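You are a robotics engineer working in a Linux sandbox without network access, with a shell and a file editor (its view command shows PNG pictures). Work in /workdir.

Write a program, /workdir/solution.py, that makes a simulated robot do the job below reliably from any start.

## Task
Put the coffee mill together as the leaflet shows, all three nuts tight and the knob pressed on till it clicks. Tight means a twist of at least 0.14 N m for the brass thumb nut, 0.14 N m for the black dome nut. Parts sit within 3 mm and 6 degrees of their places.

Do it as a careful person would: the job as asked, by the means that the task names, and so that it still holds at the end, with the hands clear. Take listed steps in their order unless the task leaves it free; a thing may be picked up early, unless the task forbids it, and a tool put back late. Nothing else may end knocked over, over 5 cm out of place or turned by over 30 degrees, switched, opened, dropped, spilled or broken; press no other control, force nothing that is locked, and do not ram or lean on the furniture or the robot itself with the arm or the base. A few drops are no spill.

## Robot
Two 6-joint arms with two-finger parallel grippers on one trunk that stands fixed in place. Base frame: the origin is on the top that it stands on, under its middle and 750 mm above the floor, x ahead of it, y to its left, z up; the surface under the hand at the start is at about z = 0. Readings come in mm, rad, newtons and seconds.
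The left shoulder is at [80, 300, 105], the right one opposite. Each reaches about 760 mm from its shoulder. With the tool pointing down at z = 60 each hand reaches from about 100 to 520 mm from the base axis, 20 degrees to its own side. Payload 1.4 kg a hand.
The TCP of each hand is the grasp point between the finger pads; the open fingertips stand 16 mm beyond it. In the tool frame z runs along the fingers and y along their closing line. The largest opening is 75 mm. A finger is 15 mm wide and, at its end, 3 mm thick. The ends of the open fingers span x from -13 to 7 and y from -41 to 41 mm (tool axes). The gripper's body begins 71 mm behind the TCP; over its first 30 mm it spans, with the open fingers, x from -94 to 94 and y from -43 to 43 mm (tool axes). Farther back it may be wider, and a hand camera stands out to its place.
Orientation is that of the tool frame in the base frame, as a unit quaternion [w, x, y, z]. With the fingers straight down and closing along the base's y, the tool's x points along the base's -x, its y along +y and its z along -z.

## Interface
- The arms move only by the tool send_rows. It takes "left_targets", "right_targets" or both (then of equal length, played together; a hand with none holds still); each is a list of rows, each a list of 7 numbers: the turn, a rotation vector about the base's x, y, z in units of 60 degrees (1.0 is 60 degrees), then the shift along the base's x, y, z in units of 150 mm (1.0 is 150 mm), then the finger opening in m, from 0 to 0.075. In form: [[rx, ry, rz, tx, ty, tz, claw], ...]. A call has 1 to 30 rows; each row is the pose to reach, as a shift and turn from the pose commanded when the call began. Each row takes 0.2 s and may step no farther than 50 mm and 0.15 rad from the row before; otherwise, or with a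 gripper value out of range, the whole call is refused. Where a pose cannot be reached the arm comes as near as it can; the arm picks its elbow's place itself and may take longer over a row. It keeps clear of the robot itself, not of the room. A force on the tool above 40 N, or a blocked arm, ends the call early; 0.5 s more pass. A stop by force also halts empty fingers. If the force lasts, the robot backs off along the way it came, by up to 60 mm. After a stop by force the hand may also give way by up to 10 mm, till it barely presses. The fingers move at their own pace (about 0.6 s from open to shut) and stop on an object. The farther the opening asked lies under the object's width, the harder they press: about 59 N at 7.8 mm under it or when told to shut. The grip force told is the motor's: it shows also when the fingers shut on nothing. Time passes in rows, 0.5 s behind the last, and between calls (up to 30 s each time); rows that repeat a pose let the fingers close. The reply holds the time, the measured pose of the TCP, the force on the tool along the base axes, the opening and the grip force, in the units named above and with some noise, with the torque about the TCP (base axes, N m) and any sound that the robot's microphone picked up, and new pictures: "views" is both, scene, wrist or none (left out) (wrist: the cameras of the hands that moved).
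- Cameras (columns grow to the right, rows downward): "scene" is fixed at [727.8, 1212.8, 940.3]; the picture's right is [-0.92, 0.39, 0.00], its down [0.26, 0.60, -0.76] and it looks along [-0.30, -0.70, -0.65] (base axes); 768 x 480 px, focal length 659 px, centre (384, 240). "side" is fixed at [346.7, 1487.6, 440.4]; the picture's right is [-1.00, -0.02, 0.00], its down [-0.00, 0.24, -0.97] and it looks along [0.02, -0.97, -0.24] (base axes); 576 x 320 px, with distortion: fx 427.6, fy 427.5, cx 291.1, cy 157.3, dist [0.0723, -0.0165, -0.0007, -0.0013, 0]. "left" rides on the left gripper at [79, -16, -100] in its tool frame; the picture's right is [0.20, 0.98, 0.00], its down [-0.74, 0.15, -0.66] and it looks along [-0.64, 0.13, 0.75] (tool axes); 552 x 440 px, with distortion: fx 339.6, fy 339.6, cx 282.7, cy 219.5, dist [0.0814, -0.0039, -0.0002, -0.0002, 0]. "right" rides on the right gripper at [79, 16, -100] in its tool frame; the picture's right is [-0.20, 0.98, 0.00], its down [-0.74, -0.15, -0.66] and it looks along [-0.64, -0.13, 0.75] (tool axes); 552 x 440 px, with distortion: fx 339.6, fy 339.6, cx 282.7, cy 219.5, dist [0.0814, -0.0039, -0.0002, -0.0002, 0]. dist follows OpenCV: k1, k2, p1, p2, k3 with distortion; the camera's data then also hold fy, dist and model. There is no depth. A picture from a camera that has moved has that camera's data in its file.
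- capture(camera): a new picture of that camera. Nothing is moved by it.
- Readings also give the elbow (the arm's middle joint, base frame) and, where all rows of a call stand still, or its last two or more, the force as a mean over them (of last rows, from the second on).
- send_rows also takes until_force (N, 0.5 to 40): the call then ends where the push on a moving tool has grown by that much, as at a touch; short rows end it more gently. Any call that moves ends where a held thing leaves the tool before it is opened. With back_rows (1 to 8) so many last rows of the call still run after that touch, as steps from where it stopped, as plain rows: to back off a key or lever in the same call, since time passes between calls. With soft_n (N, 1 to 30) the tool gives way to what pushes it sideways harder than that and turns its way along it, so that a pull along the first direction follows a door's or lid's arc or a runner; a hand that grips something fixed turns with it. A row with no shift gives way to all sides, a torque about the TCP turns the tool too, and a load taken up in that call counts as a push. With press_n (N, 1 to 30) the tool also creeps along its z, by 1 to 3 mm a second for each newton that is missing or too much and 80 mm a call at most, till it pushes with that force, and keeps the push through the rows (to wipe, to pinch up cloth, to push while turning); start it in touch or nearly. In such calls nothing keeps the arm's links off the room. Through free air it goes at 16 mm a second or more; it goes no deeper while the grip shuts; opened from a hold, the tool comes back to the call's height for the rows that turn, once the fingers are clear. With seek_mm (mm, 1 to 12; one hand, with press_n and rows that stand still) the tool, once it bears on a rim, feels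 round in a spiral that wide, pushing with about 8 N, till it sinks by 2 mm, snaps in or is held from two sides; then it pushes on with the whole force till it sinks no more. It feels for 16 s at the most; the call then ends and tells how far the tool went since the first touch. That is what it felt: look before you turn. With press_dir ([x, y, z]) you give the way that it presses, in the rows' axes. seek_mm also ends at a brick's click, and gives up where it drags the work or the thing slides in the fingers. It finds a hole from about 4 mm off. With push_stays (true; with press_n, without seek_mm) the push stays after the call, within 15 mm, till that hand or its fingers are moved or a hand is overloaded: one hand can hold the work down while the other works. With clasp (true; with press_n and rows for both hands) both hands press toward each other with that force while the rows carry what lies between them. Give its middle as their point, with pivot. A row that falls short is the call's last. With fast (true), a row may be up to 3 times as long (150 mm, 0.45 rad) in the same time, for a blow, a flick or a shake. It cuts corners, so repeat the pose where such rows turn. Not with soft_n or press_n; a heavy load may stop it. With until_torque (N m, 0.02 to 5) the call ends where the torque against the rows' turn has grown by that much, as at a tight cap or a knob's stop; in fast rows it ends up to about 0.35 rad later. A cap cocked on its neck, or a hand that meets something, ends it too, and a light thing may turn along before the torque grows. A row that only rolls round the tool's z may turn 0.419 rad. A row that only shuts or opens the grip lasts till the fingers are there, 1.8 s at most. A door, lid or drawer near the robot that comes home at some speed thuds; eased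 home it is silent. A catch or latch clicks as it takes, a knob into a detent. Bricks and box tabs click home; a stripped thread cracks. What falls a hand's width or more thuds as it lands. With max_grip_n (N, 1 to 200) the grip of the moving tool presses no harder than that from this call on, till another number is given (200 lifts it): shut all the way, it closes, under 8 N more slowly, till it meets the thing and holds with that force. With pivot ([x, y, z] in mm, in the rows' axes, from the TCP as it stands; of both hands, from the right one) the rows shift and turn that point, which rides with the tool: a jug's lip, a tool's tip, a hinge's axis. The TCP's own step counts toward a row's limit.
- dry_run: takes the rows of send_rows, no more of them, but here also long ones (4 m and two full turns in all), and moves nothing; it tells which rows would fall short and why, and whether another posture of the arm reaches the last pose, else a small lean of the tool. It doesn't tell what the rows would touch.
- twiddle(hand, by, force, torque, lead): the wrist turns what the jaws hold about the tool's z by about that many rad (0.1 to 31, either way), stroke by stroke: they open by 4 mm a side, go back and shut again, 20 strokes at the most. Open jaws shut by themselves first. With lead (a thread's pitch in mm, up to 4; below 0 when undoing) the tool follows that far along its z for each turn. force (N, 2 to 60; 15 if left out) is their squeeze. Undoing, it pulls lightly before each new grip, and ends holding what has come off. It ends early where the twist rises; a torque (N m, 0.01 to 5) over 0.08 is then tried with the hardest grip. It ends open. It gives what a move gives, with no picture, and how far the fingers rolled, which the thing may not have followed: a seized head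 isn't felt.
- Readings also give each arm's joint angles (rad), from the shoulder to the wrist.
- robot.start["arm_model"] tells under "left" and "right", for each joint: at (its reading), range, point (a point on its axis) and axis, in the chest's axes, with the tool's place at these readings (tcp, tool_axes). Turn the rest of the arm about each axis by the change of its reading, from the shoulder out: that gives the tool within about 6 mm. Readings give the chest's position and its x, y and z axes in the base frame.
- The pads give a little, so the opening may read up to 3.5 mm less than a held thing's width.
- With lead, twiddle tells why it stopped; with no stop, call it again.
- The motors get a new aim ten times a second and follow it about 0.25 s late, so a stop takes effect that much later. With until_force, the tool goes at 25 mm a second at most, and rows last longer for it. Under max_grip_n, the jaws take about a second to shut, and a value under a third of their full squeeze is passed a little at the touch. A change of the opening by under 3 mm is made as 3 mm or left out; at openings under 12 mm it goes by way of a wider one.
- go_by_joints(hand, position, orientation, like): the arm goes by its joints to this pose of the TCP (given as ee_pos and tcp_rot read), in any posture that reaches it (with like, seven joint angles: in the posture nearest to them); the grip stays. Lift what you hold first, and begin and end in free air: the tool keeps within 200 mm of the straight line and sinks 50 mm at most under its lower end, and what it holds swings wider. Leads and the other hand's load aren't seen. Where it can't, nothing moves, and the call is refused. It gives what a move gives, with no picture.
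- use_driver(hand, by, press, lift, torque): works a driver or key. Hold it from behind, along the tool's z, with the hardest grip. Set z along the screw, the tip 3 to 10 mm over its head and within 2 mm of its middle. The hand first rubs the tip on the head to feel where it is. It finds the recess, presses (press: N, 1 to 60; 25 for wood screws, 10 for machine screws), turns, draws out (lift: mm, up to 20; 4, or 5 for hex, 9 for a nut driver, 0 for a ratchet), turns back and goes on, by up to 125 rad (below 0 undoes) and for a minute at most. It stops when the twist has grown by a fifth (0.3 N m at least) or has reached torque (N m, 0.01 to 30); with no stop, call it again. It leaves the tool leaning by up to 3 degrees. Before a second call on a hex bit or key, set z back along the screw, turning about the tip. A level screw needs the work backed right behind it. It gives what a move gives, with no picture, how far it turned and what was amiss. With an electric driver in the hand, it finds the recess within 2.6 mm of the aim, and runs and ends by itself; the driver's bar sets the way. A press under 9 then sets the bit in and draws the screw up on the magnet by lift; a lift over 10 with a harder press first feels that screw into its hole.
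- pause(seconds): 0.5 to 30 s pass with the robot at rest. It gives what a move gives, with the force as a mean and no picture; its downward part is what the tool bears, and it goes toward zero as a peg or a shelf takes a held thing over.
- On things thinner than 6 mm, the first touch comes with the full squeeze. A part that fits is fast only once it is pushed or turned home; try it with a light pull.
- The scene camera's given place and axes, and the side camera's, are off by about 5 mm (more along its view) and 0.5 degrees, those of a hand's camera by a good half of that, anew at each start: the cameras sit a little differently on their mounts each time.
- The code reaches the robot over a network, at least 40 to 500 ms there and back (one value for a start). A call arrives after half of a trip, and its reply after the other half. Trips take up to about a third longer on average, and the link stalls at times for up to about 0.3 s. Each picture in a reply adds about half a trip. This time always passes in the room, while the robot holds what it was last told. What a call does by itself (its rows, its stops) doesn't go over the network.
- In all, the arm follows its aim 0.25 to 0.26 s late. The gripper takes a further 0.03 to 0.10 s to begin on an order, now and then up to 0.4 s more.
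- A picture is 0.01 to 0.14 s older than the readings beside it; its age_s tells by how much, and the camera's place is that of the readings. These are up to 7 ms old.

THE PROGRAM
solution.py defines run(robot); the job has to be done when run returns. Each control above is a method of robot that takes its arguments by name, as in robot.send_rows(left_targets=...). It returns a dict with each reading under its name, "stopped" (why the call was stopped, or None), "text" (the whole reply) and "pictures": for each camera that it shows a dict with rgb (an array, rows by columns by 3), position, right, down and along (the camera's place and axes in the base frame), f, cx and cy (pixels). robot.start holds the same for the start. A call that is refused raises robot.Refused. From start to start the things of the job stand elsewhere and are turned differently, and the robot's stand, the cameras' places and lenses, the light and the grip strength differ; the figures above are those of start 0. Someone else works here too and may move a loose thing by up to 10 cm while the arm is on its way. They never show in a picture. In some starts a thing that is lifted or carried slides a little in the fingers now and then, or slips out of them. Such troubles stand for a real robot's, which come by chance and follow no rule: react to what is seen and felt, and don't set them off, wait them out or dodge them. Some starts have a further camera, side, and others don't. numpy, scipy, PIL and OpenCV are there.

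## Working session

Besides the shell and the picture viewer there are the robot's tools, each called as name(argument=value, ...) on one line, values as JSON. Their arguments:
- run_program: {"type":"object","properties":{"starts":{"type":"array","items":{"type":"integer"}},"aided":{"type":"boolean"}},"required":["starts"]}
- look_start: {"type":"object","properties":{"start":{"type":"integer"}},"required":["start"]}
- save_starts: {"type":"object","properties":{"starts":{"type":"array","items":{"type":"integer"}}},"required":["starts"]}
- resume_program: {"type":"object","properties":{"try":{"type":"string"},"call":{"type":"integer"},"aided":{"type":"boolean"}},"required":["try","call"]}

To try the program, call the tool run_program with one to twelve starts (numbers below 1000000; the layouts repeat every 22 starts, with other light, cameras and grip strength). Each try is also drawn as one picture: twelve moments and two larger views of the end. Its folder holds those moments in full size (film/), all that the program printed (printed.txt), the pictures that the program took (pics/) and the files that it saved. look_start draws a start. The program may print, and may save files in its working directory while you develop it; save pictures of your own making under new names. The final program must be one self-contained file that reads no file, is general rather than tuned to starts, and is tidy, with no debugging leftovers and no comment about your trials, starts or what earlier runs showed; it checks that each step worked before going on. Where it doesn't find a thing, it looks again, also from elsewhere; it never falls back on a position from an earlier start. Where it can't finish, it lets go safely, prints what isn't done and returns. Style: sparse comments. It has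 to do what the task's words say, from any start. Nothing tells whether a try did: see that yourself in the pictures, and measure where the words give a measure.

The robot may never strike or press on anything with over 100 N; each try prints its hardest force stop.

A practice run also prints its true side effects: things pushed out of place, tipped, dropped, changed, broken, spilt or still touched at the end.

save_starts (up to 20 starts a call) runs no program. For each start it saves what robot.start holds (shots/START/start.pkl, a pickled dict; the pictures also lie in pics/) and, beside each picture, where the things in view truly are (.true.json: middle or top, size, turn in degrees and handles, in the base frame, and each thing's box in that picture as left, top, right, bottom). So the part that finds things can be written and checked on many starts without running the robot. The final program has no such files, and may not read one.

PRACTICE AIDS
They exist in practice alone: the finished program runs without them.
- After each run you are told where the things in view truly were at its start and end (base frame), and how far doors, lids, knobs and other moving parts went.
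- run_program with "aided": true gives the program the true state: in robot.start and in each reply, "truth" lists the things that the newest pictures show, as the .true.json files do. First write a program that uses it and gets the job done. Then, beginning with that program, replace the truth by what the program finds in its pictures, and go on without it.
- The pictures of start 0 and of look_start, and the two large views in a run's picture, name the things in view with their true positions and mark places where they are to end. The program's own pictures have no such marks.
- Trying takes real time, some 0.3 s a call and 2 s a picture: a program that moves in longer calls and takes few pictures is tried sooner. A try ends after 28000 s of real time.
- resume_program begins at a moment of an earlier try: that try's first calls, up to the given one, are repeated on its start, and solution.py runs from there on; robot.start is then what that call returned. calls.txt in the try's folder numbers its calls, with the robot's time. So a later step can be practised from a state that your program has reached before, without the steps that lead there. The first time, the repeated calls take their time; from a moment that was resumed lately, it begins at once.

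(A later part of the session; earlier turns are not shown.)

```bash
cd /workdir; cat src/30_vision.py src/40_belief.py
```

```text
# ---------------------------------------------------------------- pictures

class Picture:
    def __init__(self, data):
        self.rgb = np.ascontiguousarray(data["rgb"])
        self.size = self.rgb.shape[1::-1]
        self.focal = vec(data["f"], data.get("fy", data["f"]))
        self.centre = vec(data["cx"], data["cy"])
        self.dist = np.array(data.get("dist", np.zeros(5)), float)
        u, _, v = np.linalg.svd(np.array([data["right"], data["down"], data["along"]], float).T)
        self.given = pose(data["position"], u @ v)
        self.tone = cv2.GaussianBlur(np.log(self.rgb.astype(np.float32) + 24), (0, 0), 0.6)
        self.maps = {}

    def project(self, P):
        x = P[..., :2] / np.maximum(P[..., 2:], 1.0)
        r2 = np.minimum(np.sum(x * x, -1, keepdims=True), 2.0)
        return x * (1 + r2 * (self.dist[0] + r2 * self.dist[1])) * self.focal + self.centre

    def rays(self, uv):
        x = y = (np.asarray(uv, float) - self.centre) / self.focal
        for _ in range(4):
            r2 = np.sum(x * x, -1, keepdims=True)
            x = y / (1 + r2 * (self.dist[0] + r2 * self.dist[1]))
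        return unit(np.concatenate([x, np.ones_like(x[..., :1])], -1))

    def within(self, uv, margin=3):
        return np.all((uv > margin) & (uv < np.array(self.size) - 1 - margin), -1)

    def sample(self, image, uv):
        grid = uv.reshape(len(uv), -1, 2).astype(np.float32)
        out = cv2.remap(image, grid, None, cv2.INTER_LINEAR, borderMode=cv2.BORDER_REPLICATE)
        return out.reshape(uv.shape[:-1] + image.shape[2:])

    def edge_maps(self, slack):
        """For each of 12 directions, how near each pixel is to an edge of that direction."""
        if 0 not in self.maps:
            gx, gy = (cv2.Sobel(self.tone, -1, i, 1 - i, scale=1 / 8) for i in (1, 0))
            xx, yy, xy = (cv2.GaussianBlur((a * b).mean(2), (0, 0), 0.6) for a, b in ((gx, gx), (gy, gy), (gx, gy)))
            power, angle = np.hypot(xx - yy, 2 * xy), 0.5 * np.arctan2(2 * xy, xx - yy)
            crest = np.minimum(power / (cv2.dilate(power, np.ones((3, 3))) + 1e-9), 1)
            strength = power / (power + FAINT ** 2) * crest
            self.maps[0] = [(strength * np.exp(-(wrap(angle - k * PI / 12, PI) / 0.27) ** 2)).astype(np.float32)
                            for k in range(12)]
        if slack not in self.maps:
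            disc = cv2.getStructuringElement(cv2.MORPH_ELLIPSE, (2 * slack + 1,) * 2)
            near = np.array([cv2.GaussianBlur(cv2.dilate(m, disc), (0, 0), 0.4 + 0.5 * slack) for m in self.maps[0]])
            self.maps[slack] = near - 0.8 * near.mean(0)
        return self.maps[slack]


FAINT = 0.018


class Outline:
    """The visible edge points of a solid that lies at pose T in a picture's camera axes."""

    def __init__(self, pic, solid, T, screens=(), most=500):
        k, rim = solid.outline(inv(T)[:3, 3])
        self.pic, self.P, self.T = pic, solid.P[k], solid.T[k]
        uv, _, scale = self.place(T)
        weight = solid.length[k] * scale * np.where(rim, 1.0, 0.6)
        self.whole = weight.sum()
        C = apply(T, self.P)
        keep = np.flatnonzero(pic.within(uv) & (C[:, 2] > 20) & (scale > 0.15 * pic.focal[0] / C[:, 2]))
        for other, at, grow in screens:
            back = inv(at)
            keep = keep[~other.hides(apply(back, C[keep]), back[:3, 3], grow)]
        skip = max(1, -(-len(keep) // most))
        keep = keep[::skip]
        self.index, self.P, self.T, self.weight = k[keep], self.P[keep], self.T[keep], weight[keep] * skip
        self.shown = self.weight.sum()

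    def place(self, T):
        C = apply(T, self.P)
        uv = self.pic.project(C)
        along = (self.pic.project(C + 0.1 * self.T @ T[:3, :3].T) - uv) * 10
        return uv, unit(along)[:, ::-1] * [1, -1], np.linalg.norm(along, axis=1)

    def slide(self, T, reach, slack):
        """How well the outline meets edges for every shift of up to `reach` pixels."""
        uv, normal, _ = self.place(T)
        maps = self.pic.edge_maps(slack)
        bins = np.round(np.arctan2(normal[:, 1], normal[:, 0]) * 12 / PI).astype(int) % 12
        n, (w, h) = 2 * reach + 1, self.pic.size
        score = np.zeros((n, n), np.float32)
        for (u, v), b, weight in zip(np.round(uv).astype(int) - reach, bins, self.weight):
            u0, v0, u1, v1 = max(u, 0), max(v, 0), min(u + n, w), min(v + n, h)
            if u1 > u0 and v1 > v0:
                score[v0 - v:v1 - v, u0 - u:u1 - u] += maps[b, v0:v1, u0:u1] * np.float32(weight)
        return score / max(self.shown, 1e-6)

    def edges_near(self, uv, normal, reach):
        """Offsets and strengths of the edges that cross each point's normal."""
        s = np.arange(-reach - 1, reach + 1.01, 0.5)
        side = normal[:, ::-1] * [1, -1]
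        lines = [self.pic.sample(self.pic.tone, (uv + side * t)[:, None] + normal[:, None] * s[:, None])
                 for t in (-1.5, 0, 1.5)]
        line = sum(lines) / 3
        g = np.sqrt(np.mean((line[:, 2:] - line[:, :-2]) ** 2, 2))
        askew = np.sqrt(np.mean((lines[2] - lines[0]) ** 2, 2))[:, 2:-2] / 3
        a, b, c = g[:, :-2], g[:, 1:-1], g[:, 2:]
        peak = (b >= a) & (b > c)
        offset = s[2:-2] + 0.25 * (a - c) / np.minimum(a - 2 * b + c, -1e-9) * peak
        return offset, peak * b ** 2 / (b ** 2 + FAINT ** 2) * np.exp(-(askew / (0.45 * b + 0.004)) ** 2)

    def equations(self, T, width):
        """Jacobian, offsets and weights of the points against their best edges."""
        uv, normal, _ = self.place(T)
        offset, strength = self.edges_near(uv, normal, math.ceil(2.5 * width))
        liking = strength * np.exp(-0.5 * (offset / width) ** 2)
        best = liking.argmax(1)[:, None]
        offset, liking = (np.take_along_axis(a, best, 1)[:, 0] for a in (offset, liking))
        C = apply(T, self.P)
        g = np.stack([np.sum((self.pic.project(C + 0.05 * a) - uv) * normal, 1) * 20 for a in T[:3, :3].T], 1)
        return np.hstack([g, np.cross(self.P, g)]), offset, liking


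class Fit:
    """A solid's pose in camera axes, refined on the edges from a start pose under a prior."""

    def __init__(self, pic, solid, start, prior, cov, screens=(), widths=(4, 2.5, 1.5, 1.0)):
        self.solid, self.focal = solid, pic.focal[0]
        self.T, self.score, self.shown, self.part, self.info = start, 0.0, 0.0, 0.0, np.zeros((6, 6))
        stiff = np.linalg.inv(cov)
        for n, width in enumerate(widths):
            if n % 2 == 0:
                self.outline = line = Outline(pic, solid, self.T, screens)
                if len(line.P) < 6:
                    return
            for _ in range(3):
                J, offset, liking = line.equations(self.T, width)
                w = line.weight * liking / (liking + 0.15) / (12 * (0.4 * width) ** 2)
                self.info, pull = J.T @ (J * w[:, None]), J.T @ (w * offset)
                d = np.linalg.solve(self.info + stiff, pull + stiff @ twist(self.T, prior))
                self.T, self.pull = step(self.T, d), pull - self.info @ d
        self.score = float(line.weight @ liking / line.shown)
        self.shown, self.part = line.shown, min(1.0, line.shown / line.whole)
        d = twist(prior, self.T)
        self.surprise = float(d @ stiff @ d)

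    def blunted(self):
        """The fit's information and pull, allowing for the flaws of model and lens."""
        middle = apply(self.T, self.outline.P.mean(0))
        far, size = norm(middle), self.outline.P.std(0).max() * 2 + 1
        pixel, ray = far / self.focal, self.T[:3, :3].T @ unit(middle)
        flaw = 0.002 + (0.15 + 0.2 * pixel) / size
        cov = spread(0.08 + 0.25 * pixel, flaw / DEG)
        cov[:3, :3] += np.outer(ray, ray) * (far * flaw) ** 2
        A = adjoint(pose(self.outline.P.mean(0)))
        cov = A @ cov @ A.T
        cov[5, 5] += 1e3 * (self.solid.turns == 0)
        soften = np.linalg.inv(np.eye(6) + self.info @ cov)
        info = soften @ self.info
        return (info + info.T) / 2, soften @ self.pull


def peaks(score, count, apart=3):
    top = score >= cv2.dilate(score, np.ones((2 * apart + 1,) * 2))
    v, u = np.nonzero(top)
    order = np.argsort(-score[v, u])[:count]
    return [(score[v[i], u[i]], vec(u[i], v[i]) - len(score) // 2) for i in order]




def locate(pic, solid, T, cov, screens, rng):
    """The best fit of a solid that is expected at T, with this covariance; None where it is out of sight."""
    middle = apply(T, solid.middle)
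    if middle[2] < 20:
        return None
    screens = [(other, at, grow) for other, at, grow in screens if overlaps(solid, T, other, at)]
    line = Outline(pic, solid, T, screens, 200)
    if len(line.P) < 8 or line.shown < 0.12 * line.whole:
        return None
    P = line.P[::max(1, len(line.P) // 20)]
    uv = pic.project(apply(T, P))
    J = np.stack([(pic.project(apply(step(T, 1e-3 * a), P)) - uv) * 1e3 for a in np.eye(6)], 2)
    H = J.mean(0)
    S = H @ cov @ H.T + np.eye(2)
    gain = cov @ H.T @ np.linalg.inv(S)
    rest = cov - gain @ H @ cov
    blur = math.sqrt(np.einsum("nij,jk,nik->", J, rest, J) / len(P))
    reach = min(70, math.ceil(3 * math.sqrt(np.linalg.eigvalsh(S)[1])))
    values, axes = np.linalg.eigh(rest)
    starts = []
    for k in range(min(24, 1 + int(max(blur - 2, 0) ** 2))):
        d = axes @ (np.sqrt(np.maximum(values, 0)) * rng.normal(size=6)) * (k > 0)
        line = Outline(pic, solid, step(T, d), screens, 150) if k else line
        for score, shift in peaks(line.slide(step(T, d), reach, 1 if blur < 1.5 else 2), 3):
            starts.append((score - 0.006 * shift @ np.linalg.solve(S, shift), step(T, d + gain @ shift)))
    starts.sort(key=lambda s: -s[0])
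    starts = [T] + [start for score, start in starts[:4] if score > 0.7 * starts[0][0]]
    widths = (4, 2.5, 1.5, 1.0) if blur > 1.5 else (2.5, 1.5, 1.2, 1.0)
    fits = [f for f in (Fit(pic, solid, start, T, cov, screens, widths) for start in starts) if f.shown]
    return max(fits, key=lambda f: f.score - 0.004 * f.surprise, default=None)


def overlaps(solid, T, other, at):
    a, b = apply(T, solid.middle), apply(at, other.middle)
    if norm(b) - other.radius > norm(a) + solid.radius:
        return False
    span = sum(math.asin(min(1, r / norm(c))) if r < norm(c) else PI for r, c in ((solid.radius, a), (other.radius, b)))
    return math.acos(min(1, max(-1, unit(a) @ unit(b)))) < span


# ---------------------------------------------------------------- what is believed, and how surely

NODES = 44


class Uncertain:
    """A pose together with how it depends on the errors of all nodes."""

    def __init__(self, T, J=None):
        self.T, self.J = T, np.zeros((6, 6 * NODES)) if J is None else J

    def __matmul__(self, other):
        if isinstance(other, Uncertain):
            return Uncertain(self.T @ other.T, adjoint(inv(other.T)) @ self.J + other.J)
        return Uncertain(self.T @ other, adjoint(inv(other)) @ self.J)

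    def inverse(self):
        return Uncertain(inv(self.T), -adjoint(self.T) @ self.J)


class Node:
    def __init__(self, index):
        self.at, self.T, self.total = slice(6 * index, 6 * index + 6), np.eye(4), np.zeros(6)

    def value(self):
        U = Uncertain(self.T)
        U.J[:, self.at] = np.eye(6)
        return U


class Belief:
    """A Kalman filter over poses: the links of both arms, the cameras and all things."""

    def __init__(self):
        self.nodes, self.cov = [], np.zeros((6 * NODES, 6 * NODES))

    def add(self, cov, T=None):
        node = Node(len(self.nodes))
        self.nodes.append(node)
        self.reset(node, node.T if T is None else T, cov)
        return node

    def reset(self, node, T, cov):
        self.assign(node, Uncertain(T))
        self.loosen(node, cov)

    def assign(self, node, U):
        rows = U.J @ self.cov
        node.T, self.cov[node.at], self.cov[:, node.at] = U.T, rows, rows.T
        self.cov[node.at, node.at] = rows @ U.J.T

    def loosen(self, node, cov):
        self.cov[node.at, node.at] += cov

    def fade(self, node, keep, cov):
        U = node.value()
        self.assign(node, Uncertain(step(np.eye(4), keep * twist(np.eye(4), node.T)), keep * U.J))
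        self.loosen(node, (1 - keep ** 2) * cov)

    def spread(self, U):
        return U.J @ self.cov @ U.J.T

    def surprise(self, U, T, info, pull=0.0):
        S = self.spread(U)
        g = pull + info @ twist(U.T, T)
        return float(g @ np.linalg.pinv(info + info @ S @ info, 1e-12, True) @ g)

    def update(self, U, T, info, pull=0.0):
        """Take in that U was measured as T, with this information matrix."""
        across = self.cov @ U.J.T
        gain = across @ np.linalg.inv(np.eye(6) + info @ U.J @ across)
        change = gain @ (pull + info @ twist(U.T, T))
        self.cov -= gain @ info @ across.T
        self.cov = (self.cov + self.cov.T) / 2
        for node in self.nodes:
            node.T, node.total = step(node.T, change[node.at]), node.total + change[node.at]

    def tell(self, U, T, mm, deg):
        self.update(U, T, np.diag(1 / np.diag(spread(mm, deg))))
```

```bash
cd /workdir; cat src/50_arm.py
```

```text
# ---------------------------------------------------------------- the arms

DOWN = np.diag([-1.0, 1.0, -1.0])
UPPER, FORE, CROOK = 264.03, math.hypot(244.98, 60.03), math.atan2(60.03, 244.98)
FLANGE = pose((-44, 0, -166.3), DOWN)
STIFFNESS = vec(80, 80, 80, 10.5, 10.5, 10) * 1000
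FRICTION = vec(2, 3, 4, 4, 4, 5) / 1000
LEVER = vec(350, 350, 350, 240, 170, 90)
WANDER = adjoint(pose((0, 0, -80))) @ spread(0.9, 0.25) @ adjoint(pose((0, 0, -80))).T
FREE = np.inf
RAISED = vec(0, -0.35, 1.3, 1.2, 0, 0)


class Stuck(Exception):
    """A step could not be done."""


class Slipped(Stuck):
    """A held part has left the fingers."""


def links(q):
    a, b, c, d = rz(q[0]), ry(q[1]), ry(q[2] - PI / 2), ry(q[3] - PI / 2)
    return [pose(a[:, 0] * 20, a), pose(b[:, 2] * UPPER, b), pose(c @ (244.98, 0, 60.03), c), pose(d[:, 2] * -74, d),
            pose(R=rx(q[4])), pose(R=rz(q[5])) @ FLANGE]


def sag_terms(q):
    """Rows of: link, axis and how much of each unknown sag this posture brings about."""
    lean, fore = q[1] + q[2] + q[3] - PI, math.sin(q[1] + q[2] - CROOK)
    return [(0, 2, q[0]), (1, 1, math.sin(q[1])), (1, 1, fore), (2, 1, fore), (3, 1, math.sin(lean)),
            (4, 0, math.cos(lean) * math.sin(q[4]))]


def hand_turn(heading, lean=0.0, bank=0.0):
    """Tool axes for fingers that point down, leant forward along the heading and banked across it."""
    return rz(heading) @ ry(-lean) @ rz(bank) @ DOWN


def quaternion_turn(q):
    return Rotation.from_quat(np.roll(q, -1)).as_matrix()


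class Arm:
    """One arm. Joint values q are as read; poses are where the tool truly is believed to be."""

    def __init__(self, robot, name, belief):
        self.robot, self.name, self.belief = robot, name, belief
        self.side = 1 if name == "left" else -1
        start = robot.start
        model = start["arm_model"][name]
        self.base = pose(np.add(start["chest position"], [*model["point"][0][:2], 0]).round())
        self.lo, self.hi = np.sort([self.from_readings(v) for v in np.transpose(model["range"])], 0)
        self.errors = [belief.add(spread(mm, deg)) for mm, deg in (
            ((7, 7, 3), (0.5, 0.8, 1.3)), ((4, 1, 2), (0.3, 1.3, 0.3)), (2, (0.3, 1.3, 0.3)),
            ((3, 1, 2), (0.3, 2.2, 0.3)), (1.5, (2.2, 0.3, 0.3)), (1, (0.3, 0.3, 2.2)), ((1.5, 1.5, 3), 0.3))]
        self.sag = belief.add(spread(vec(0.25, 0.6, 0.5) * DEG, (0.5, 0.6, 0.6)))
        self.wander = belief.add(WANDER)
        self.read(start)
        self.aim, self.bias, self.visited, self.opening = self.q, np.zeros(6), self.q, OPEN
        self.held, self.held_width, self.load, self.heard = None, 0.0, 0.0, ""
        self.rest = RAISED + vec(1.1 if name == "left" else -0.5, 0, 0, 0, 0, 0)
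        mount = inv(self.forward(self.q)) @ Picture(start["pictures"][name]).given
        self.mount = belief.add(spread((1.9, 1.9, 3.5), 0.35), mount)

    def from_readings(self, j):
        return vec(-self.side * j[0], j[1], j[3], j[4], self.side * (j[5] - PI / 2), self.side * j[6])

    def read(self, reply):
        q = self.from_readings(reply[self.name + "_joint angles"])
        J = self.jacobian(q)[:3]
        miss = np.subtract(reply[self.name + "_ee_pos"], self.forward(q)[:3, 3])
        self.q = q + J.T @ np.linalg.solve(J @ J.T + 1e4 * np.eye(3), miss)
        self.width, self.squeeze = reply[self.name + "_width"], reply[self.name + "_grip_force"]
        self.force = np.array(reply.get(self.name + "_mean force", reply[self.name + "_force"]))
        self.torque = np.array(reply[self.name + "_torque"])

    def frames(self, q, corrected=False):
        T, out = self.base, []
        bend = np.zeros((7, 3))
        if corrected:
            for (link, axis, share), size in zip(sag_terms(q), self.sag.total):
                bend[link, axis] += share * size
        for k, link in enumerate(links(q) + [np.eye(4)]):
            if corrected:
                T = T @ self.errors[k].T @ pose(R=rot(bend[k])) if k < 5 else T @ self.errors[k].T
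            out.append(T)
            T = T @ link
        return out

    def forward(self, q):
        return self.frames(q)[-1]

    def jacobian(self, q, point=None):
        frames = np.array(self.frames(q))
        axes = frames[range(6), :3, (2, 1, 1, 1, 0, 2)]
        point = frames[-1, :3, 3] if point is None else point
        return np.vstack([np.cross(axes, point - frames[:6, :3, 3]).T, axes.T])

    def backward(self, T):
        """Joint values of the flawless arm for a pose, or for an array of poses."""
        M = T[..., :3, :3] * (-1, 1, -1)
        x, y, z = np.moveaxis(T[..., :3, 3] + M @ (44, 0, 166.3) - self.base[:3, 3], -1, 0)
        swing = np.arctan2(y, x)
        c, s = np.cos(swing)[..., None], np.sin(swing)[..., None]
        ahead, across = c * M[..., 0, :] + s * M[..., 1, :], c * M[..., 1, :] - s * M[..., 0, :]
        lean = np.arctan2(ahead[..., 2], M[..., 2, 2])
        x, z = np.hypot(x, y) - 20 + 74 * np.sin(lean), z + 74 * np.cos(lean)
        far = np.clip(np.hypot(x, z), 60, UPPER + FORE - 1e-3)
        shoulder = np.arctan2(x, z) - np.arccos((UPPER ** 2 + far ** 2 - FORE ** 2) / (2 * UPPER * far))
        elbow = PI + CROOK - np.arccos((UPPER ** 2 + FORE ** 2 - far ** 2) / (2 * UPPER * FORE))
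        return np.stack([swing, shoulder, elbow, lean + PI - shoulder - elbow,
                         -np.arcsin(np.clip(across[..., 2], -1, 1)), np.arctan2(across[..., 0], across[..., 1])], -1)

    def leeway(self, q):
        return np.minimum(np.minimum(q - self.lo, self.hi - q).min(-1), q[..., 2] - CROOK - 0.12)

    def strain(self, q):
        """How awkward a posture is; infinite near the joints' limits."""
        leeway = self.leeway(q)
        cost = 0.15 * q[..., 5] ** 2 + 0.6 * q[..., 4] ** 2 + 0.04 / np.maximum(leeway, 0.01)
        return np.where(leeway > 0.04, cost, np.inf)

    def place(self, q):
        return self.frames(q, True)[-1] @ self.wander.T

    def solve(self, T, margin=0.02):
        """The joint values that bring the tool to T, or None."""
        guess = T
        for n in range(3):
            q = self.backward(guess)
            if self.leeway(q) < margin - (0.2, 0.02, 0)[n]:
                return None
            if n < 2:
                guess = T @ inv(self.place(q)) @ self.forward(q)
        return q

    def tool(self):
        moved = norm((self.q - self.visited) * LEVER)
        self.belief.fade(self.wander, math.exp(-moved / 700), WANDER)
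        self.visited = self.q
        frames = self.frames(self.q, True)
        U, back = Uncertain(frames[-1]), inv(frames[-1])
        for node, T in zip(self.errors, frames):
            U.J[:, node.at] = adjoint(back @ T)
        for k, (link, axis, share) in enumerate(sag_terms(self.q)):
            U.J[:, self.sag.at.start + k] = share * U.J[:, self.errors[link].at.start + 3 + axis]
        return U @ self.wander.value()

    def camera(self):
        return self.tool() @ self.mount.value()

    @property
    def T(self):
        return self.place(self.q)

    def rows(self, aims, openings=None):
        rows, origin = [], self.forward(self.aim)
        for q, opening in zip(aims, openings or [self.opening] * len(aims)):
            T = self.forward(q)
            turn, shift = rotvec(T[:3, :3] @ origin[:3, :3].T) / (60 * DEG), (T[:3, 3] - origin[:3, 3]) / 150
            rows.append([*map(float, turn), *map(float, shift), opening / 1000])
        return {self.name + "_targets": rows}

    def allowed(self, path):
        """Whether the robot's own check lets the arm through these joint values, coming from above."""
        top = RAISED + path[0] * (1, 0, 0, 0, 0, 1)
        aims = [*np.linspace(self.aim, top, 6)[1:], *np.linspace(top, path[0], 5)[1:], *path[1:]]
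        return "meet" not in self.robot.dry_run(**self.rows(aims))["text"]

    def send(self, aims, openings=None, **options):
        """Play joint aims as rows. False if the call ended early."""
        aims = [np.clip(q, self.lo + 0.004, self.hi - 0.004) for q in aims]
        reply = self.robot.send_rows(**self.rows(aims, openings), **options)
        self.read(reply)
        self.aim, self.opening = aims[-1], openings[-1] if openings else self.opening
        self.heard += reply["text"]
        whole = not reply["stopped"] and "out of reach" not in reply["text"]
        if not whole:
            self.anchor(self.q + self.lead(self.q))
        if self.held and abs(self.width - self.held_width) > 5:
            raise Slipped(f"the {self.held.name} slipped out of the fingers")
        return whole

    def anchor(self, q):
        """Go to joint values by an absolute command, so that the aim is known exactly."""
        q = np.clip(q, self.lo + 0.01, self.hi - 0.01)
        T = self.forward(q)
        like = [-self.side * q[0], q[1], 0, q[2], q[3], self.side * q[4] + PI / 2, self.side * q[5]]
        turn = np.roll(Rotation.from_matrix(T[:3, :3]).as_quat(), 1)
        try:
            self.read(self.robot.go_by_joints(hand=self.name, position=T[:3, 3].tolist(), orientation=turn.tolist(),
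                                              like=[float(v) for v in like]))
            self.aim = q
        except self.robot.Refused:
            self.aim = self.q

    def play(self, aims, pace=40.0, **options):
        """Go through joint aims, at most `pace` mm a row."""
        rows, q = [], self.aim
        for goal in aims:
            n = max(1, math.ceil(norm((goal - q) * LEVER) / (1.5 * pace)))
            while True:
                way = [q + (goal - q) * k / n for k in range(n + 1)]
                poses = [self.forward(v) for v in way]
                steps = np.array([twist(a, b) for a, b in zip(poses, poses[1:])])
                worst = max(np.linalg.norm(steps[:, :3], axis=1).max() / pace,
                            np.linalg.norm(steps[:, 3:], axis=1).max() / min(0.14, 0.04 + pace / 100))
                if worst <= 1:
                    break
                n = max(n + 1, math.ceil(n * worst))
            rows, q = rows + way[1:], goal
        rows.append(rows[-1])
        return all(self.send(rows[k:k + 30], **options) for k in range(0, len(rows), 30))

    def lead(self, q):
        """How far the aim must lead the joints to bear the load."""
        return self.bias + (self.jacobian(q)[2] * self.load / STIFFNESS if self.load else 0)

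    def follow(self, path, pace=40.0, **options):
        """Go through joint values, aiming past each by what friction and load hold back."""
        aims = [b + self.lead(b) + FRICTION * np.tanh((b - a) / 0.002) for a, b in zip([self.q] + path, path)]
        return self.play(aims, pace, **options)

    def straight(self, start, goal, gap=12.0, margin=0.01):
        """Joint values along the straight way between two poses, or None."""
        w = rotvec(goal[:3, :3] @ start[:3, :3].T)
        d = goal[:3, 3] - start[:3, 3]
        n = max(1, math.ceil(max(norm(d), 150 * norm(w)) / gap))
        path = []
        for k in range(1, n + 1):
            path.append(self.solve(pose(start[:3, 3] + d * k / n, rot(w * k / n) @ start[:3, :3]), margin))
            if path[-1] is None:
                return None
        return path

    def line(self, goal, pace=12.0, **options):
        path = self.straight(self.T, goal, max(pace, 6.0) * 0.95, 0.005)
        if path is None:
            raise Stuck(f"the {self.name} hand cannot reach")
        return self.follow(path, pace, **options)

    def miss(self, goal, point):
        return apply(goal, point) - apply(self.T, point)

    def settle(self, goal, within=0.5, point=(0, 0, 10), tries=3, counts=(1, 1, 1)):
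        """Nudge the aim till a point of the tool is where the goal has it, along the axes that count."""
        for _ in range(tries):
            q = self.solve(goal, 0.005)
            if q is None or norm(self.miss(goal, point) * counts) < within and norm(twist(self.T, goal)[3:]) < 0.02:
                return
            error = np.clip(q - self.q, -0.03, 0.03)
            lead = np.clip(self.aim - self.q, -0.05, 0.05)
            wanted = self.bias + 0.7 * FRICTION * np.tanh(error / 0.001)
            lead = np.where((wanted - lead) * error > 0, wanted, lead)
            if not self.play([self.q + lead + 0.8 * error]):
                return
            self.bias = np.clip(self.bias + 0.15 * (self.aim - self.q - self.bias), -0.03, 0.03)

    def yielded(self, q, force, point):
        """How far the aim must lead the joints to press with this force at a point of the tool."""
        return force @ self.jacobian(q, apply(self.forward(q), point))[:3] / STIFFNESS

    def jaws(self, opening, force=200):
        self.send([self.aim] * 4, [float(min(max(opening, 0.0), OPEN))] * 4, max_grip_n=force)
```

```bash
cd /workdir; cat src/60_world.py
```

```text
# ---------------------------------------------------------------- the table and what is on it

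SEEN = 0.56
ON_TABLE = spread((3, 3, 0.1), (0.1, 0.1, 3))
SKIN = finger_skin()
MAST = 52.0
MIDWAY = vec(0, -0.18, 1.5, 1.33, 0, 0)


def about(point, cov):
    A = adjoint(pose(point))
    return A @ cov @ A.T


class Thing:
    """A part, or the easel. Its pose counts from its parent: an arm, another thing or the table (None)."""

    def __init__(self, belief, name, solid):
        self.belief, self.name, self.kind, self.solid = belief, name, name.split()[0], solid
        self.node, self.parent, self.known, self.done = belief.add(ON_TABLE), None, False, False
        self.slack, self.hint = ON_TABLE, None
        self.skin = solid.P[np.unique(np.round(solid.P / 6), axis=0, return_index=True)[1]]

    def tool(self):
        return self.node.value() if self.parent is None else self.parent.tool() @ self.node.value()

    @property
    def T(self):
        return self.node.T if self.parent is None else self.parent.T @ self.node.T

    @property
    def middle(self):
        return apply(self.T, self.solid.middle)

    def hang(self, parent, slack):
        U = self.tool()
        self.belief.assign(self.node, U if parent is None else parent.tool().inverse() @ U)
        self.parent, self.slack = parent, slack

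    def put(self, T, cov, parent=None, slack=ON_TABLE):
        self.belief.reset(self.node, T, cov)
        self.parent, self.slack, self.known = parent, slack, True

    def lay(self, T, mm):
        """Note that it lies on the table about as T has it."""
        tilt = min(self.solid.tilts, key=lambda t: abs(t - tilt_of(T)))
        yaw = bearing(T[:3, 2]) if math.sin(tilt) > 0.1 else bearing(T[:3, 1]) - PI / 2
        T = self.solid.resting(*apply(T, self.solid.middle)[:2], yaw, tilt)
        self.put(T, self.solid.sliding(T, mm, 4), None, self.solid.sliding(T, 3, 4))

    def lose(self, near):
        self.parent, self.known, self.done, self.hint = None, False, False, near

    def on(self, other):
        return self is other or isinstance(self.parent, Thing) and self.parent.on(other)


def balls(arm, q, width):
    """Middles and radii of balls that cover an arm; the hand's come first, and their number."""
    frames = arm.frames(q, True)
    y, half = -17.0 * arm.side, max(32.0, width / 2 + 8)
    hand = [(a, b, -79, 19) for a in (-78, -55, -32, -10) for b in np.linspace(-half, half, 5)]
    hand += [(87, y, -107, 21), (50, y, -112, 10), (15, y, -118, 10), (-44, 0, -118, 32), (-44, 0, -160, 32)]
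    fingers = [np.c_[(SKIN + (0, width / 2, 0)) * (1, s, 1), np.zeros(len(SKIN))] for s in (1, -1)]
    hand = np.vstack(fingers + [hand])
    shoulder, elbow, wrist = (frames[k][:3, 3] for k in (1, 2, 3))
    P = np.vstack([apply(frames[6] @ arm.wander.T, hand[:, :3]), apply(frames[4], [(45, 0, 0), (70, 0, 0), (0, 0, 38)]),
                   np.linspace(wrist, elbow, 6), np.linspace(elbow, shoulder, 6)[1:4]])
    return P, np.r_[hand[:, 3], 33, 33, 33, 38, [42] * 8], len(hand) + 2


def outer_balls(arm, q, width):
    P, r, _ = balls(arm, q, width)
    some = (r > 0) | (np.arange(len(r)) % 5 == 0)
    return np.vstack([np.c_[P[some], np.maximum(r[some], 5)], [*arm.base[:3, 3], 60]])


def apart(a, b):
    return (cdist(a[:, :3], b[:, :3]) - a[:, 3:] - b[:, 3]).min()


def segment_distance(P, a, b):
    t = np.clip((P - a) @ (b - a) / ((b - a) @ (b - a)), 0, 1)
    return np.linalg.norm(P - a - t[:, None] * (b - a), axis=1)


def explore(arm, ends, free, rng):
    """Grow random trees of postures from both ends till they meet. Gives the way after the first end, or None."""
    trees = [[(q, [q])] for q in ends]

    def grow(tree, goal, most):
        q, way = min(tree, key=lambda node: norm((node[0] - goal) * LEVER))
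        new = q + (goal - q) * min(1.0, most / (norm((goal - q) * LEVER) + 1e-6))
        if arm.leeway(new) > min(0.02, arm.leeway(q)) and free(q, new):
            tree.append((new, way + [new]))
            return True
        return False

    for n in range(900):
        tree, other = trees[n % 2], trees[1 - n % 2]
        goal = RAISED + (ends[0] + (ends[1] - ends[0]) * rng.random()) * (1, 0, 0, 0, 0, 1)
        goal = (goal if n % 6 < 4 else ends[n % 2]) + rng.normal(size=6) * 130 / LEVER
        if grow(tree, goal, rng.uniform(30, 130)) and grow(other, tree[-1][0], np.inf):
            way = trees[0][-1][1] + trees[1][-1][1][-2::-1]
            for k in range(len(way) - 2, 0, -1):
                if norm((way[k + 1] - way[k - 1]) * LEVER) < 260 and free(way[k - 1], way[k + 1]):
                    del way[k]
            return way[1:]
    return None


class World:
    def __init__(self, robot):
        self.robot, self.belief, self.solids = robot, Belief(), kit()
        self.left, self.right = self.arms = [Arm(robot, name, self.belief) for name in ("left", "right")]
        names = ["easel", "body", "drawer", "hopper", "lid", "block", "spindle", "crank", "ring", "wheel", "knob",
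                 "dome", "nut 1", "nut 2"]
        self.things = {name: Thing(self.belief, name, self.solids[name.split()[0]]) for name in names}
        self.fixed = {name: self.belief.add(spread((4, 4, 8), 0.5), Picture(data).given)
                      for name, data in robot.start["pictures"].items() if name not in ("left", "right")}
        self.fingers = [Solid([finger(s)], 2) for s in (1, -1)]
        self.slide = Solid([box(*SLIDE)], 8, 4)
        self.jaws = Solid([finger(1, OPEN), finger(-1, OPEN)], 1)
        self.jaws.keep_edges(self.jaws.P[:, 2] > np.where(self.jaws.P[:, 0] > 0, -48, -40))
        self.rng = np.random.default_rng(1)

    def __getitem__(self, name):
        return self.things[name]

    def other(self, arm):
        return self.right if arm is self.left else self.left

    # ------------------------------------------------------------ room to move

    def obstacles(self, arm=None, skip=()):
        return [(t.solid, t.T) for t in self.things.values()
                if t.known and t not in skip and (arm is None or t.parent is not arm)]

    def rooms(self, arm, path, width, load=None, obstacles=None, floor=0.0, alone=False):
        """For each posture, the least gap between the arm, with a load (thing, pose in the tool), and anything else."""
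        points, own, post = [], [], arm.base[:3, 3]
        for q in path:
            P, r, hand = balls(arm, q, width)
            if load:
                extra = apply(arm.place(q) @ load[1], load[0].skin)
                P, r, hand = np.vstack([extra, P]), np.r_[np.zeros(len(extra)), r], hand + len(extra)
            own.append((np.minimum(segment_distance(P[:hand], post * (1, 1, 0), post) - 58,
                                   segment_distance(P[:hand], post, P[-4]) - 46) - r[:hand]).min())
            points.append(P)
        P, r = np.vstack(points), np.tile(r, len(path))
        gap = np.minimum(P[:, 2] - floor, np.hypot(P[:, 0], P[:, 1]) - MAST)
        other = self.other(arm)
        Q = outer_balls(other, other.rest if alone else other.q, other.width)
        near = np.all((P > Q[:, :3].min(0) - 150) & (P < Q[:, :3].max(0) + 150), 1)
        if near.any():
            gap[near] = np.minimum(gap[near], (cdist(P[near], Q[:, :3]) - Q[:, 3]).min(1) - 10)
        for solid, T in self.obstacles(arm) if obstacles is None else obstacles:
            near = np.linalg.norm(P - apply(T, solid.middle), axis=1) - r < solid.radius + 40
            if near.any():
                gap[near] = np.minimum(gap[near], solid.distance(apply(inv(T), P[near])))
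        return np.minimum((gap - r).reshape(len(path), -1).min(1), own)

    def room(self, *arguments, **options):
        return self.rooms(*arguments, **options).min()

    def carried(self, arm):
        return arm.held and (arm.held, arm.held.node.T)

    def route(self, arm, goal):
        """Joint values to pass on the way to a goal, high above the table where the way is long."""
        width, load, obstacles = max(arm.width, arm.opening), self.carried(arm), self.obstacles(arm)
        ends = np.array([arm.q, goal])
        have = self.rooms(arm, ends, width, load, obstacles) - 1.5

        def free(a, b):
            path = np.linspace(a, b, 2 + int(norm((b - a) * LEVER) / 18))
            need = np.minimum((have + slope * cdist(path * LEVER, ends * LEVER)).min(1), most)
            return np.all(self.rooms(arm, path, width, load, obstacles) > need)

        def raised(q):
            low, high = (v + q * (1, 0, 0, 0, 0, 1) for v in (MIDWAY, RAISED))
            return [q + (low - q) * t for t in (0, 0.2, 0.4, 0.7)] + list(np.linspace(low, high, 4))

        def aloft(q):
            T = arm.place(q)
            P = apply(T, [(0, 0, TIP), (87, 0, -107)])
            return min(P[0, 2], P[1, 2] - 21, apply(T @ load[1], load[0].skin)[:, 2].min() if load else np.inf) > 135

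        for slope, most in ((0.08, 20), (0.03, 12), (0, 5)):
            if norm((goal - arm.q) * LEVER) < 160 and free(arm.q, goal):
                return [goal]
            options = [[v for n, v in enumerate(raised(q)) if (n == 7 or aloft(v)) and free(q, v)] for q in ends]
            for (_, a), (_, b) in sorted(itertools.product(*map(enumerate, options)), key=lambda p: p[0][0] + p[1][0]):
                if free(a, b):
                    return [a, b, goal]
            way = explore(arm, ends, free, self.rng)
            if way:
                return way
        raise Stuck(f"no free way for the {arm.name} arm")

    def travel(self, arm, goal, alone=True):
        """Take the arm to joint values; the other arm first makes way unless both are at work."""
        if goal is None:
            raise Stuck(f"the {arm.name} hand cannot reach")
        if alone:
            self.park(self.other(arm))
        for _ in range(3):
            way = self.route(arm, goal)
            whole = arm.follow([b for a, b in zip([arm.q] + way, way[:-1]) if norm(b - a) > 0.01] + [goal])
            if whole or norm((goal - arm.q) * LEVER) < 25:
                return
        raise Stuck(f"the {arm.name} arm is held up")

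    def park(self, arm):
        if norm((arm.q - arm.rest) * LEVER) > 30:
            self.travel(arm, arm.rest, False)

    def rise(self, arm, height):
        """Lift the hand straight up, or as nearly so as the arm allows."""
        for way in (UP, unit(UP - arm.T[:3, 2]), -arm.T[:3, 2]):
            for share in (1, 0.7):
                path = arm.straight(arm.T, shifted(arm.T, way * height * share), 9, 0.005)
                if path:
                    arm.follow(path, 10)
                    return

    def attach(self, arm, thing, point):
        """Note that the fingers have shut on a point of a thing, which centres and squares it."""
        thing.hang(arm, about(point, spread(1.2, 2.5)))
        arm.held, arm.held_width = thing, arm.width
        T = thing.node.T
        at_point = inv(T) @ pose(apply(T, point))
        A = adjoint(at_point)
        self.belief.loosen(thing.node, A @ spread((0.4, 2, 0.3), (1.5, 0.5, 2)) @ A.T)
        U, axis = thing.node.value() @ at_point, T[:3, 2]
        square = pose(U.T[:3, 3] * (1, 0, 1), rot(np.cross(axis, unit(axis * (1, 0, 1)))))
        self.belief.tell(U, square, (FREE, 0.3, FREE), (1.0 if abs(axis[1]) < 0.2 else FREE, FREE, FREE))

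    def spin(self, yaw):
        """Note that the spindle has been turned so that the crank points about this way."""
        node = self["spindle"].node
        node.T = node.T @ flat(0, 0, yaw - yaw_of(self["crank"].T))
        self.belief.loosen(node, spread(0.0, (0, 0, 10)))

    # ------------------------------------------------------------ looking

    def screens(self, camera, arm=None, skip=None):
        """What may hide a thing: (solid, pose in the camera's axes, margin)."""
        back = inv(camera)
        found = [(t.solid, back @ t.T, -0.3 if t.parent or skip and skip.parent else 1.0)
                 for t in self.things.values() if t.known and t is not skip]
        for a in self.arms:
            grow, tool = (0.6 if a is arm else 12), back @ a.T
            found += [(f, tool @ pose((0, s * a.width / 2, 0)), grow) for f, s in zip(self.fingers, (1, -1))]
            found.append((self.slide, tool, grow))
        return found

    def measure(self, pic, camera, thing, arm=None, slack=None, need=SEEN):
        """Refine a thing's pose, and the camera's, on one picture. Gives the fit, or None."""
        slack = thing.slack if slack is None else slack
        U = camera().inverse() @ thing.tool()
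        fit = locate(pic, thing.solid, U.T, self.belief.spread(U) + slack, self.screens(camera().T, arm, thing),
                     self.rng)
        if fit is None or fit.score < need * thing.solid.crisp:
            return None
        info, pull = fit.blunted()
        fit.moved = self.belief.surprise(U, fit.T, info, pull) > 18
        if fit.moved:
            self.belief.loosen(thing.node, slack)
        self.belief.update(U, fit.T, info, pull)
        return fit

    def snap(self, arm):
        return Picture(self.robot.capture(camera=arm.name)["pictures"][arm.name])

    def sight(self, pic, arm, thing):
        """Measure a thing; where it isn't as expected, allow for a greater shift."""
        return (self.measure(pic, arm.camera, thing, arm) or
                self.measure(pic, arm.camera, thing, arm, 16 * thing.slack, SEEN + 0.08))

    def look(self, arm, *things, keen=()):
        """Take a picture and refine what the hand holds, then the given things, large ones first."""
        pic, things = self.snap(arm), sorted({*things, *keen} - {arm.held}, key=lambda t: (-t.solid.radius, t.name))
        fits = {arm.held: self.sight(pic, arm, arm.held)} if arm.held else {}
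        for t in things:
            if t.known:
                fits[t] = self.sight(pic, arm, t) if t in keen else self.measure(pic, arm.camera, t, arm)
        return fits

    def near(self, point):
        return [t for t in self.things.values() if t.known and t.name != "easel" and not (t.done and t.name == "ring")
                and norm((t.middle - point) * (1, 1, 0.5)) < 130 + t.solid.radius]

    def watch(self, arm, part=None, surely=False):
        """Look at what the hand holds and, with a part of the mill given, at the mill."""
        mill = [t for t in self.things.values() if part and t.on(self["body"])]
        mill = [t for t in mill if t.name != "ring" or not self["hopper"].done]
        fits = self.look(arm, *mill, keen=[part] * surely)
        if surely and not any(fits.get(t) for t in mill) and not self.check(arm, self["body"]):
            raise Stuck("the mill is not where it was")

    def check(self, arm, thing):
        """Whether a thing is about where it was thought to be; if not, it counts as lost."""
        if self.look(arm, *self.near(thing.middle), keen=[thing]).get(thing):
            return True
        back, toward = arm.q, unit((thing.middle - arm.base[:3, 3]) * (1, 1, 0))
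        for side in (0.7, -0.7):
            q = self.vantage(arm, thing.middle, rz(side) @ toward - 1.2 * UP, 130 + thing.solid.radius, [thing])
            if q is not None:
                self.travel(arm, q, False)
                if self.look(arm, *self.near(thing.middle), keen=[thing]).get(thing):
                    self.travel(arm, back, False)
                    return True
        thing.lose(thing.middle)
        return False

    def vantage(self, arm, point, wish, far=190.0, skip=()):
        """A posture from which the hand camera sees a point, looking as nearly along `wish` as it can."""
        mount, options = arm.mount.T, []
        ray = mount[:3, :3] @ unit(vec(0, -0.3, 1))
        for heading, lean, d in itertools.product(np.arange(24) * PI / 12, np.arange(-30, 61, 10) * DEG, (1, 1.3, 1.7)):
            R = hand_turn(heading, lean)
            q = arm.solve(pose(point - R @ (mount[:3, 3] + ray * far * d), R), 0.06)
            if q is not None:
                options.append((math.acos(min(1, unit(wish) @ R @ ray)) + 0.5 * (d - 1) + 0.1 * arm.strain(q), q))
        obstacles, load = self.obstacles(arm), self.carried(arm)
        for _, q in sorted(options, key=lambda o: o[0]):
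            eye = apply(arm.place(q), mount[:3, 3])
            if any(solid.hides(apply(inv(T), [point]), apply(inv(T), eye))[0] for solid, T in self.obstacles(arm, skip)):
                continue
            if self.room(arm, [q], max(arm.width, arm.opening), load, obstacles) > 14:
                return q
        return None

    def gauge_camera(self, arm, pic):
        """Correct the hand camera's place by the outline of the open fingers."""
        U = arm.mount.value().inverse()
        fit = locate(pic, self.jaws, U.T, self.belief.spread(U) + spread(0.3, 0.1), (), self.rng)
        if fit and fit.score > 0.6:
            self.belief.update(U, fit.T, *fit.blunted())
            return True
        return False
```

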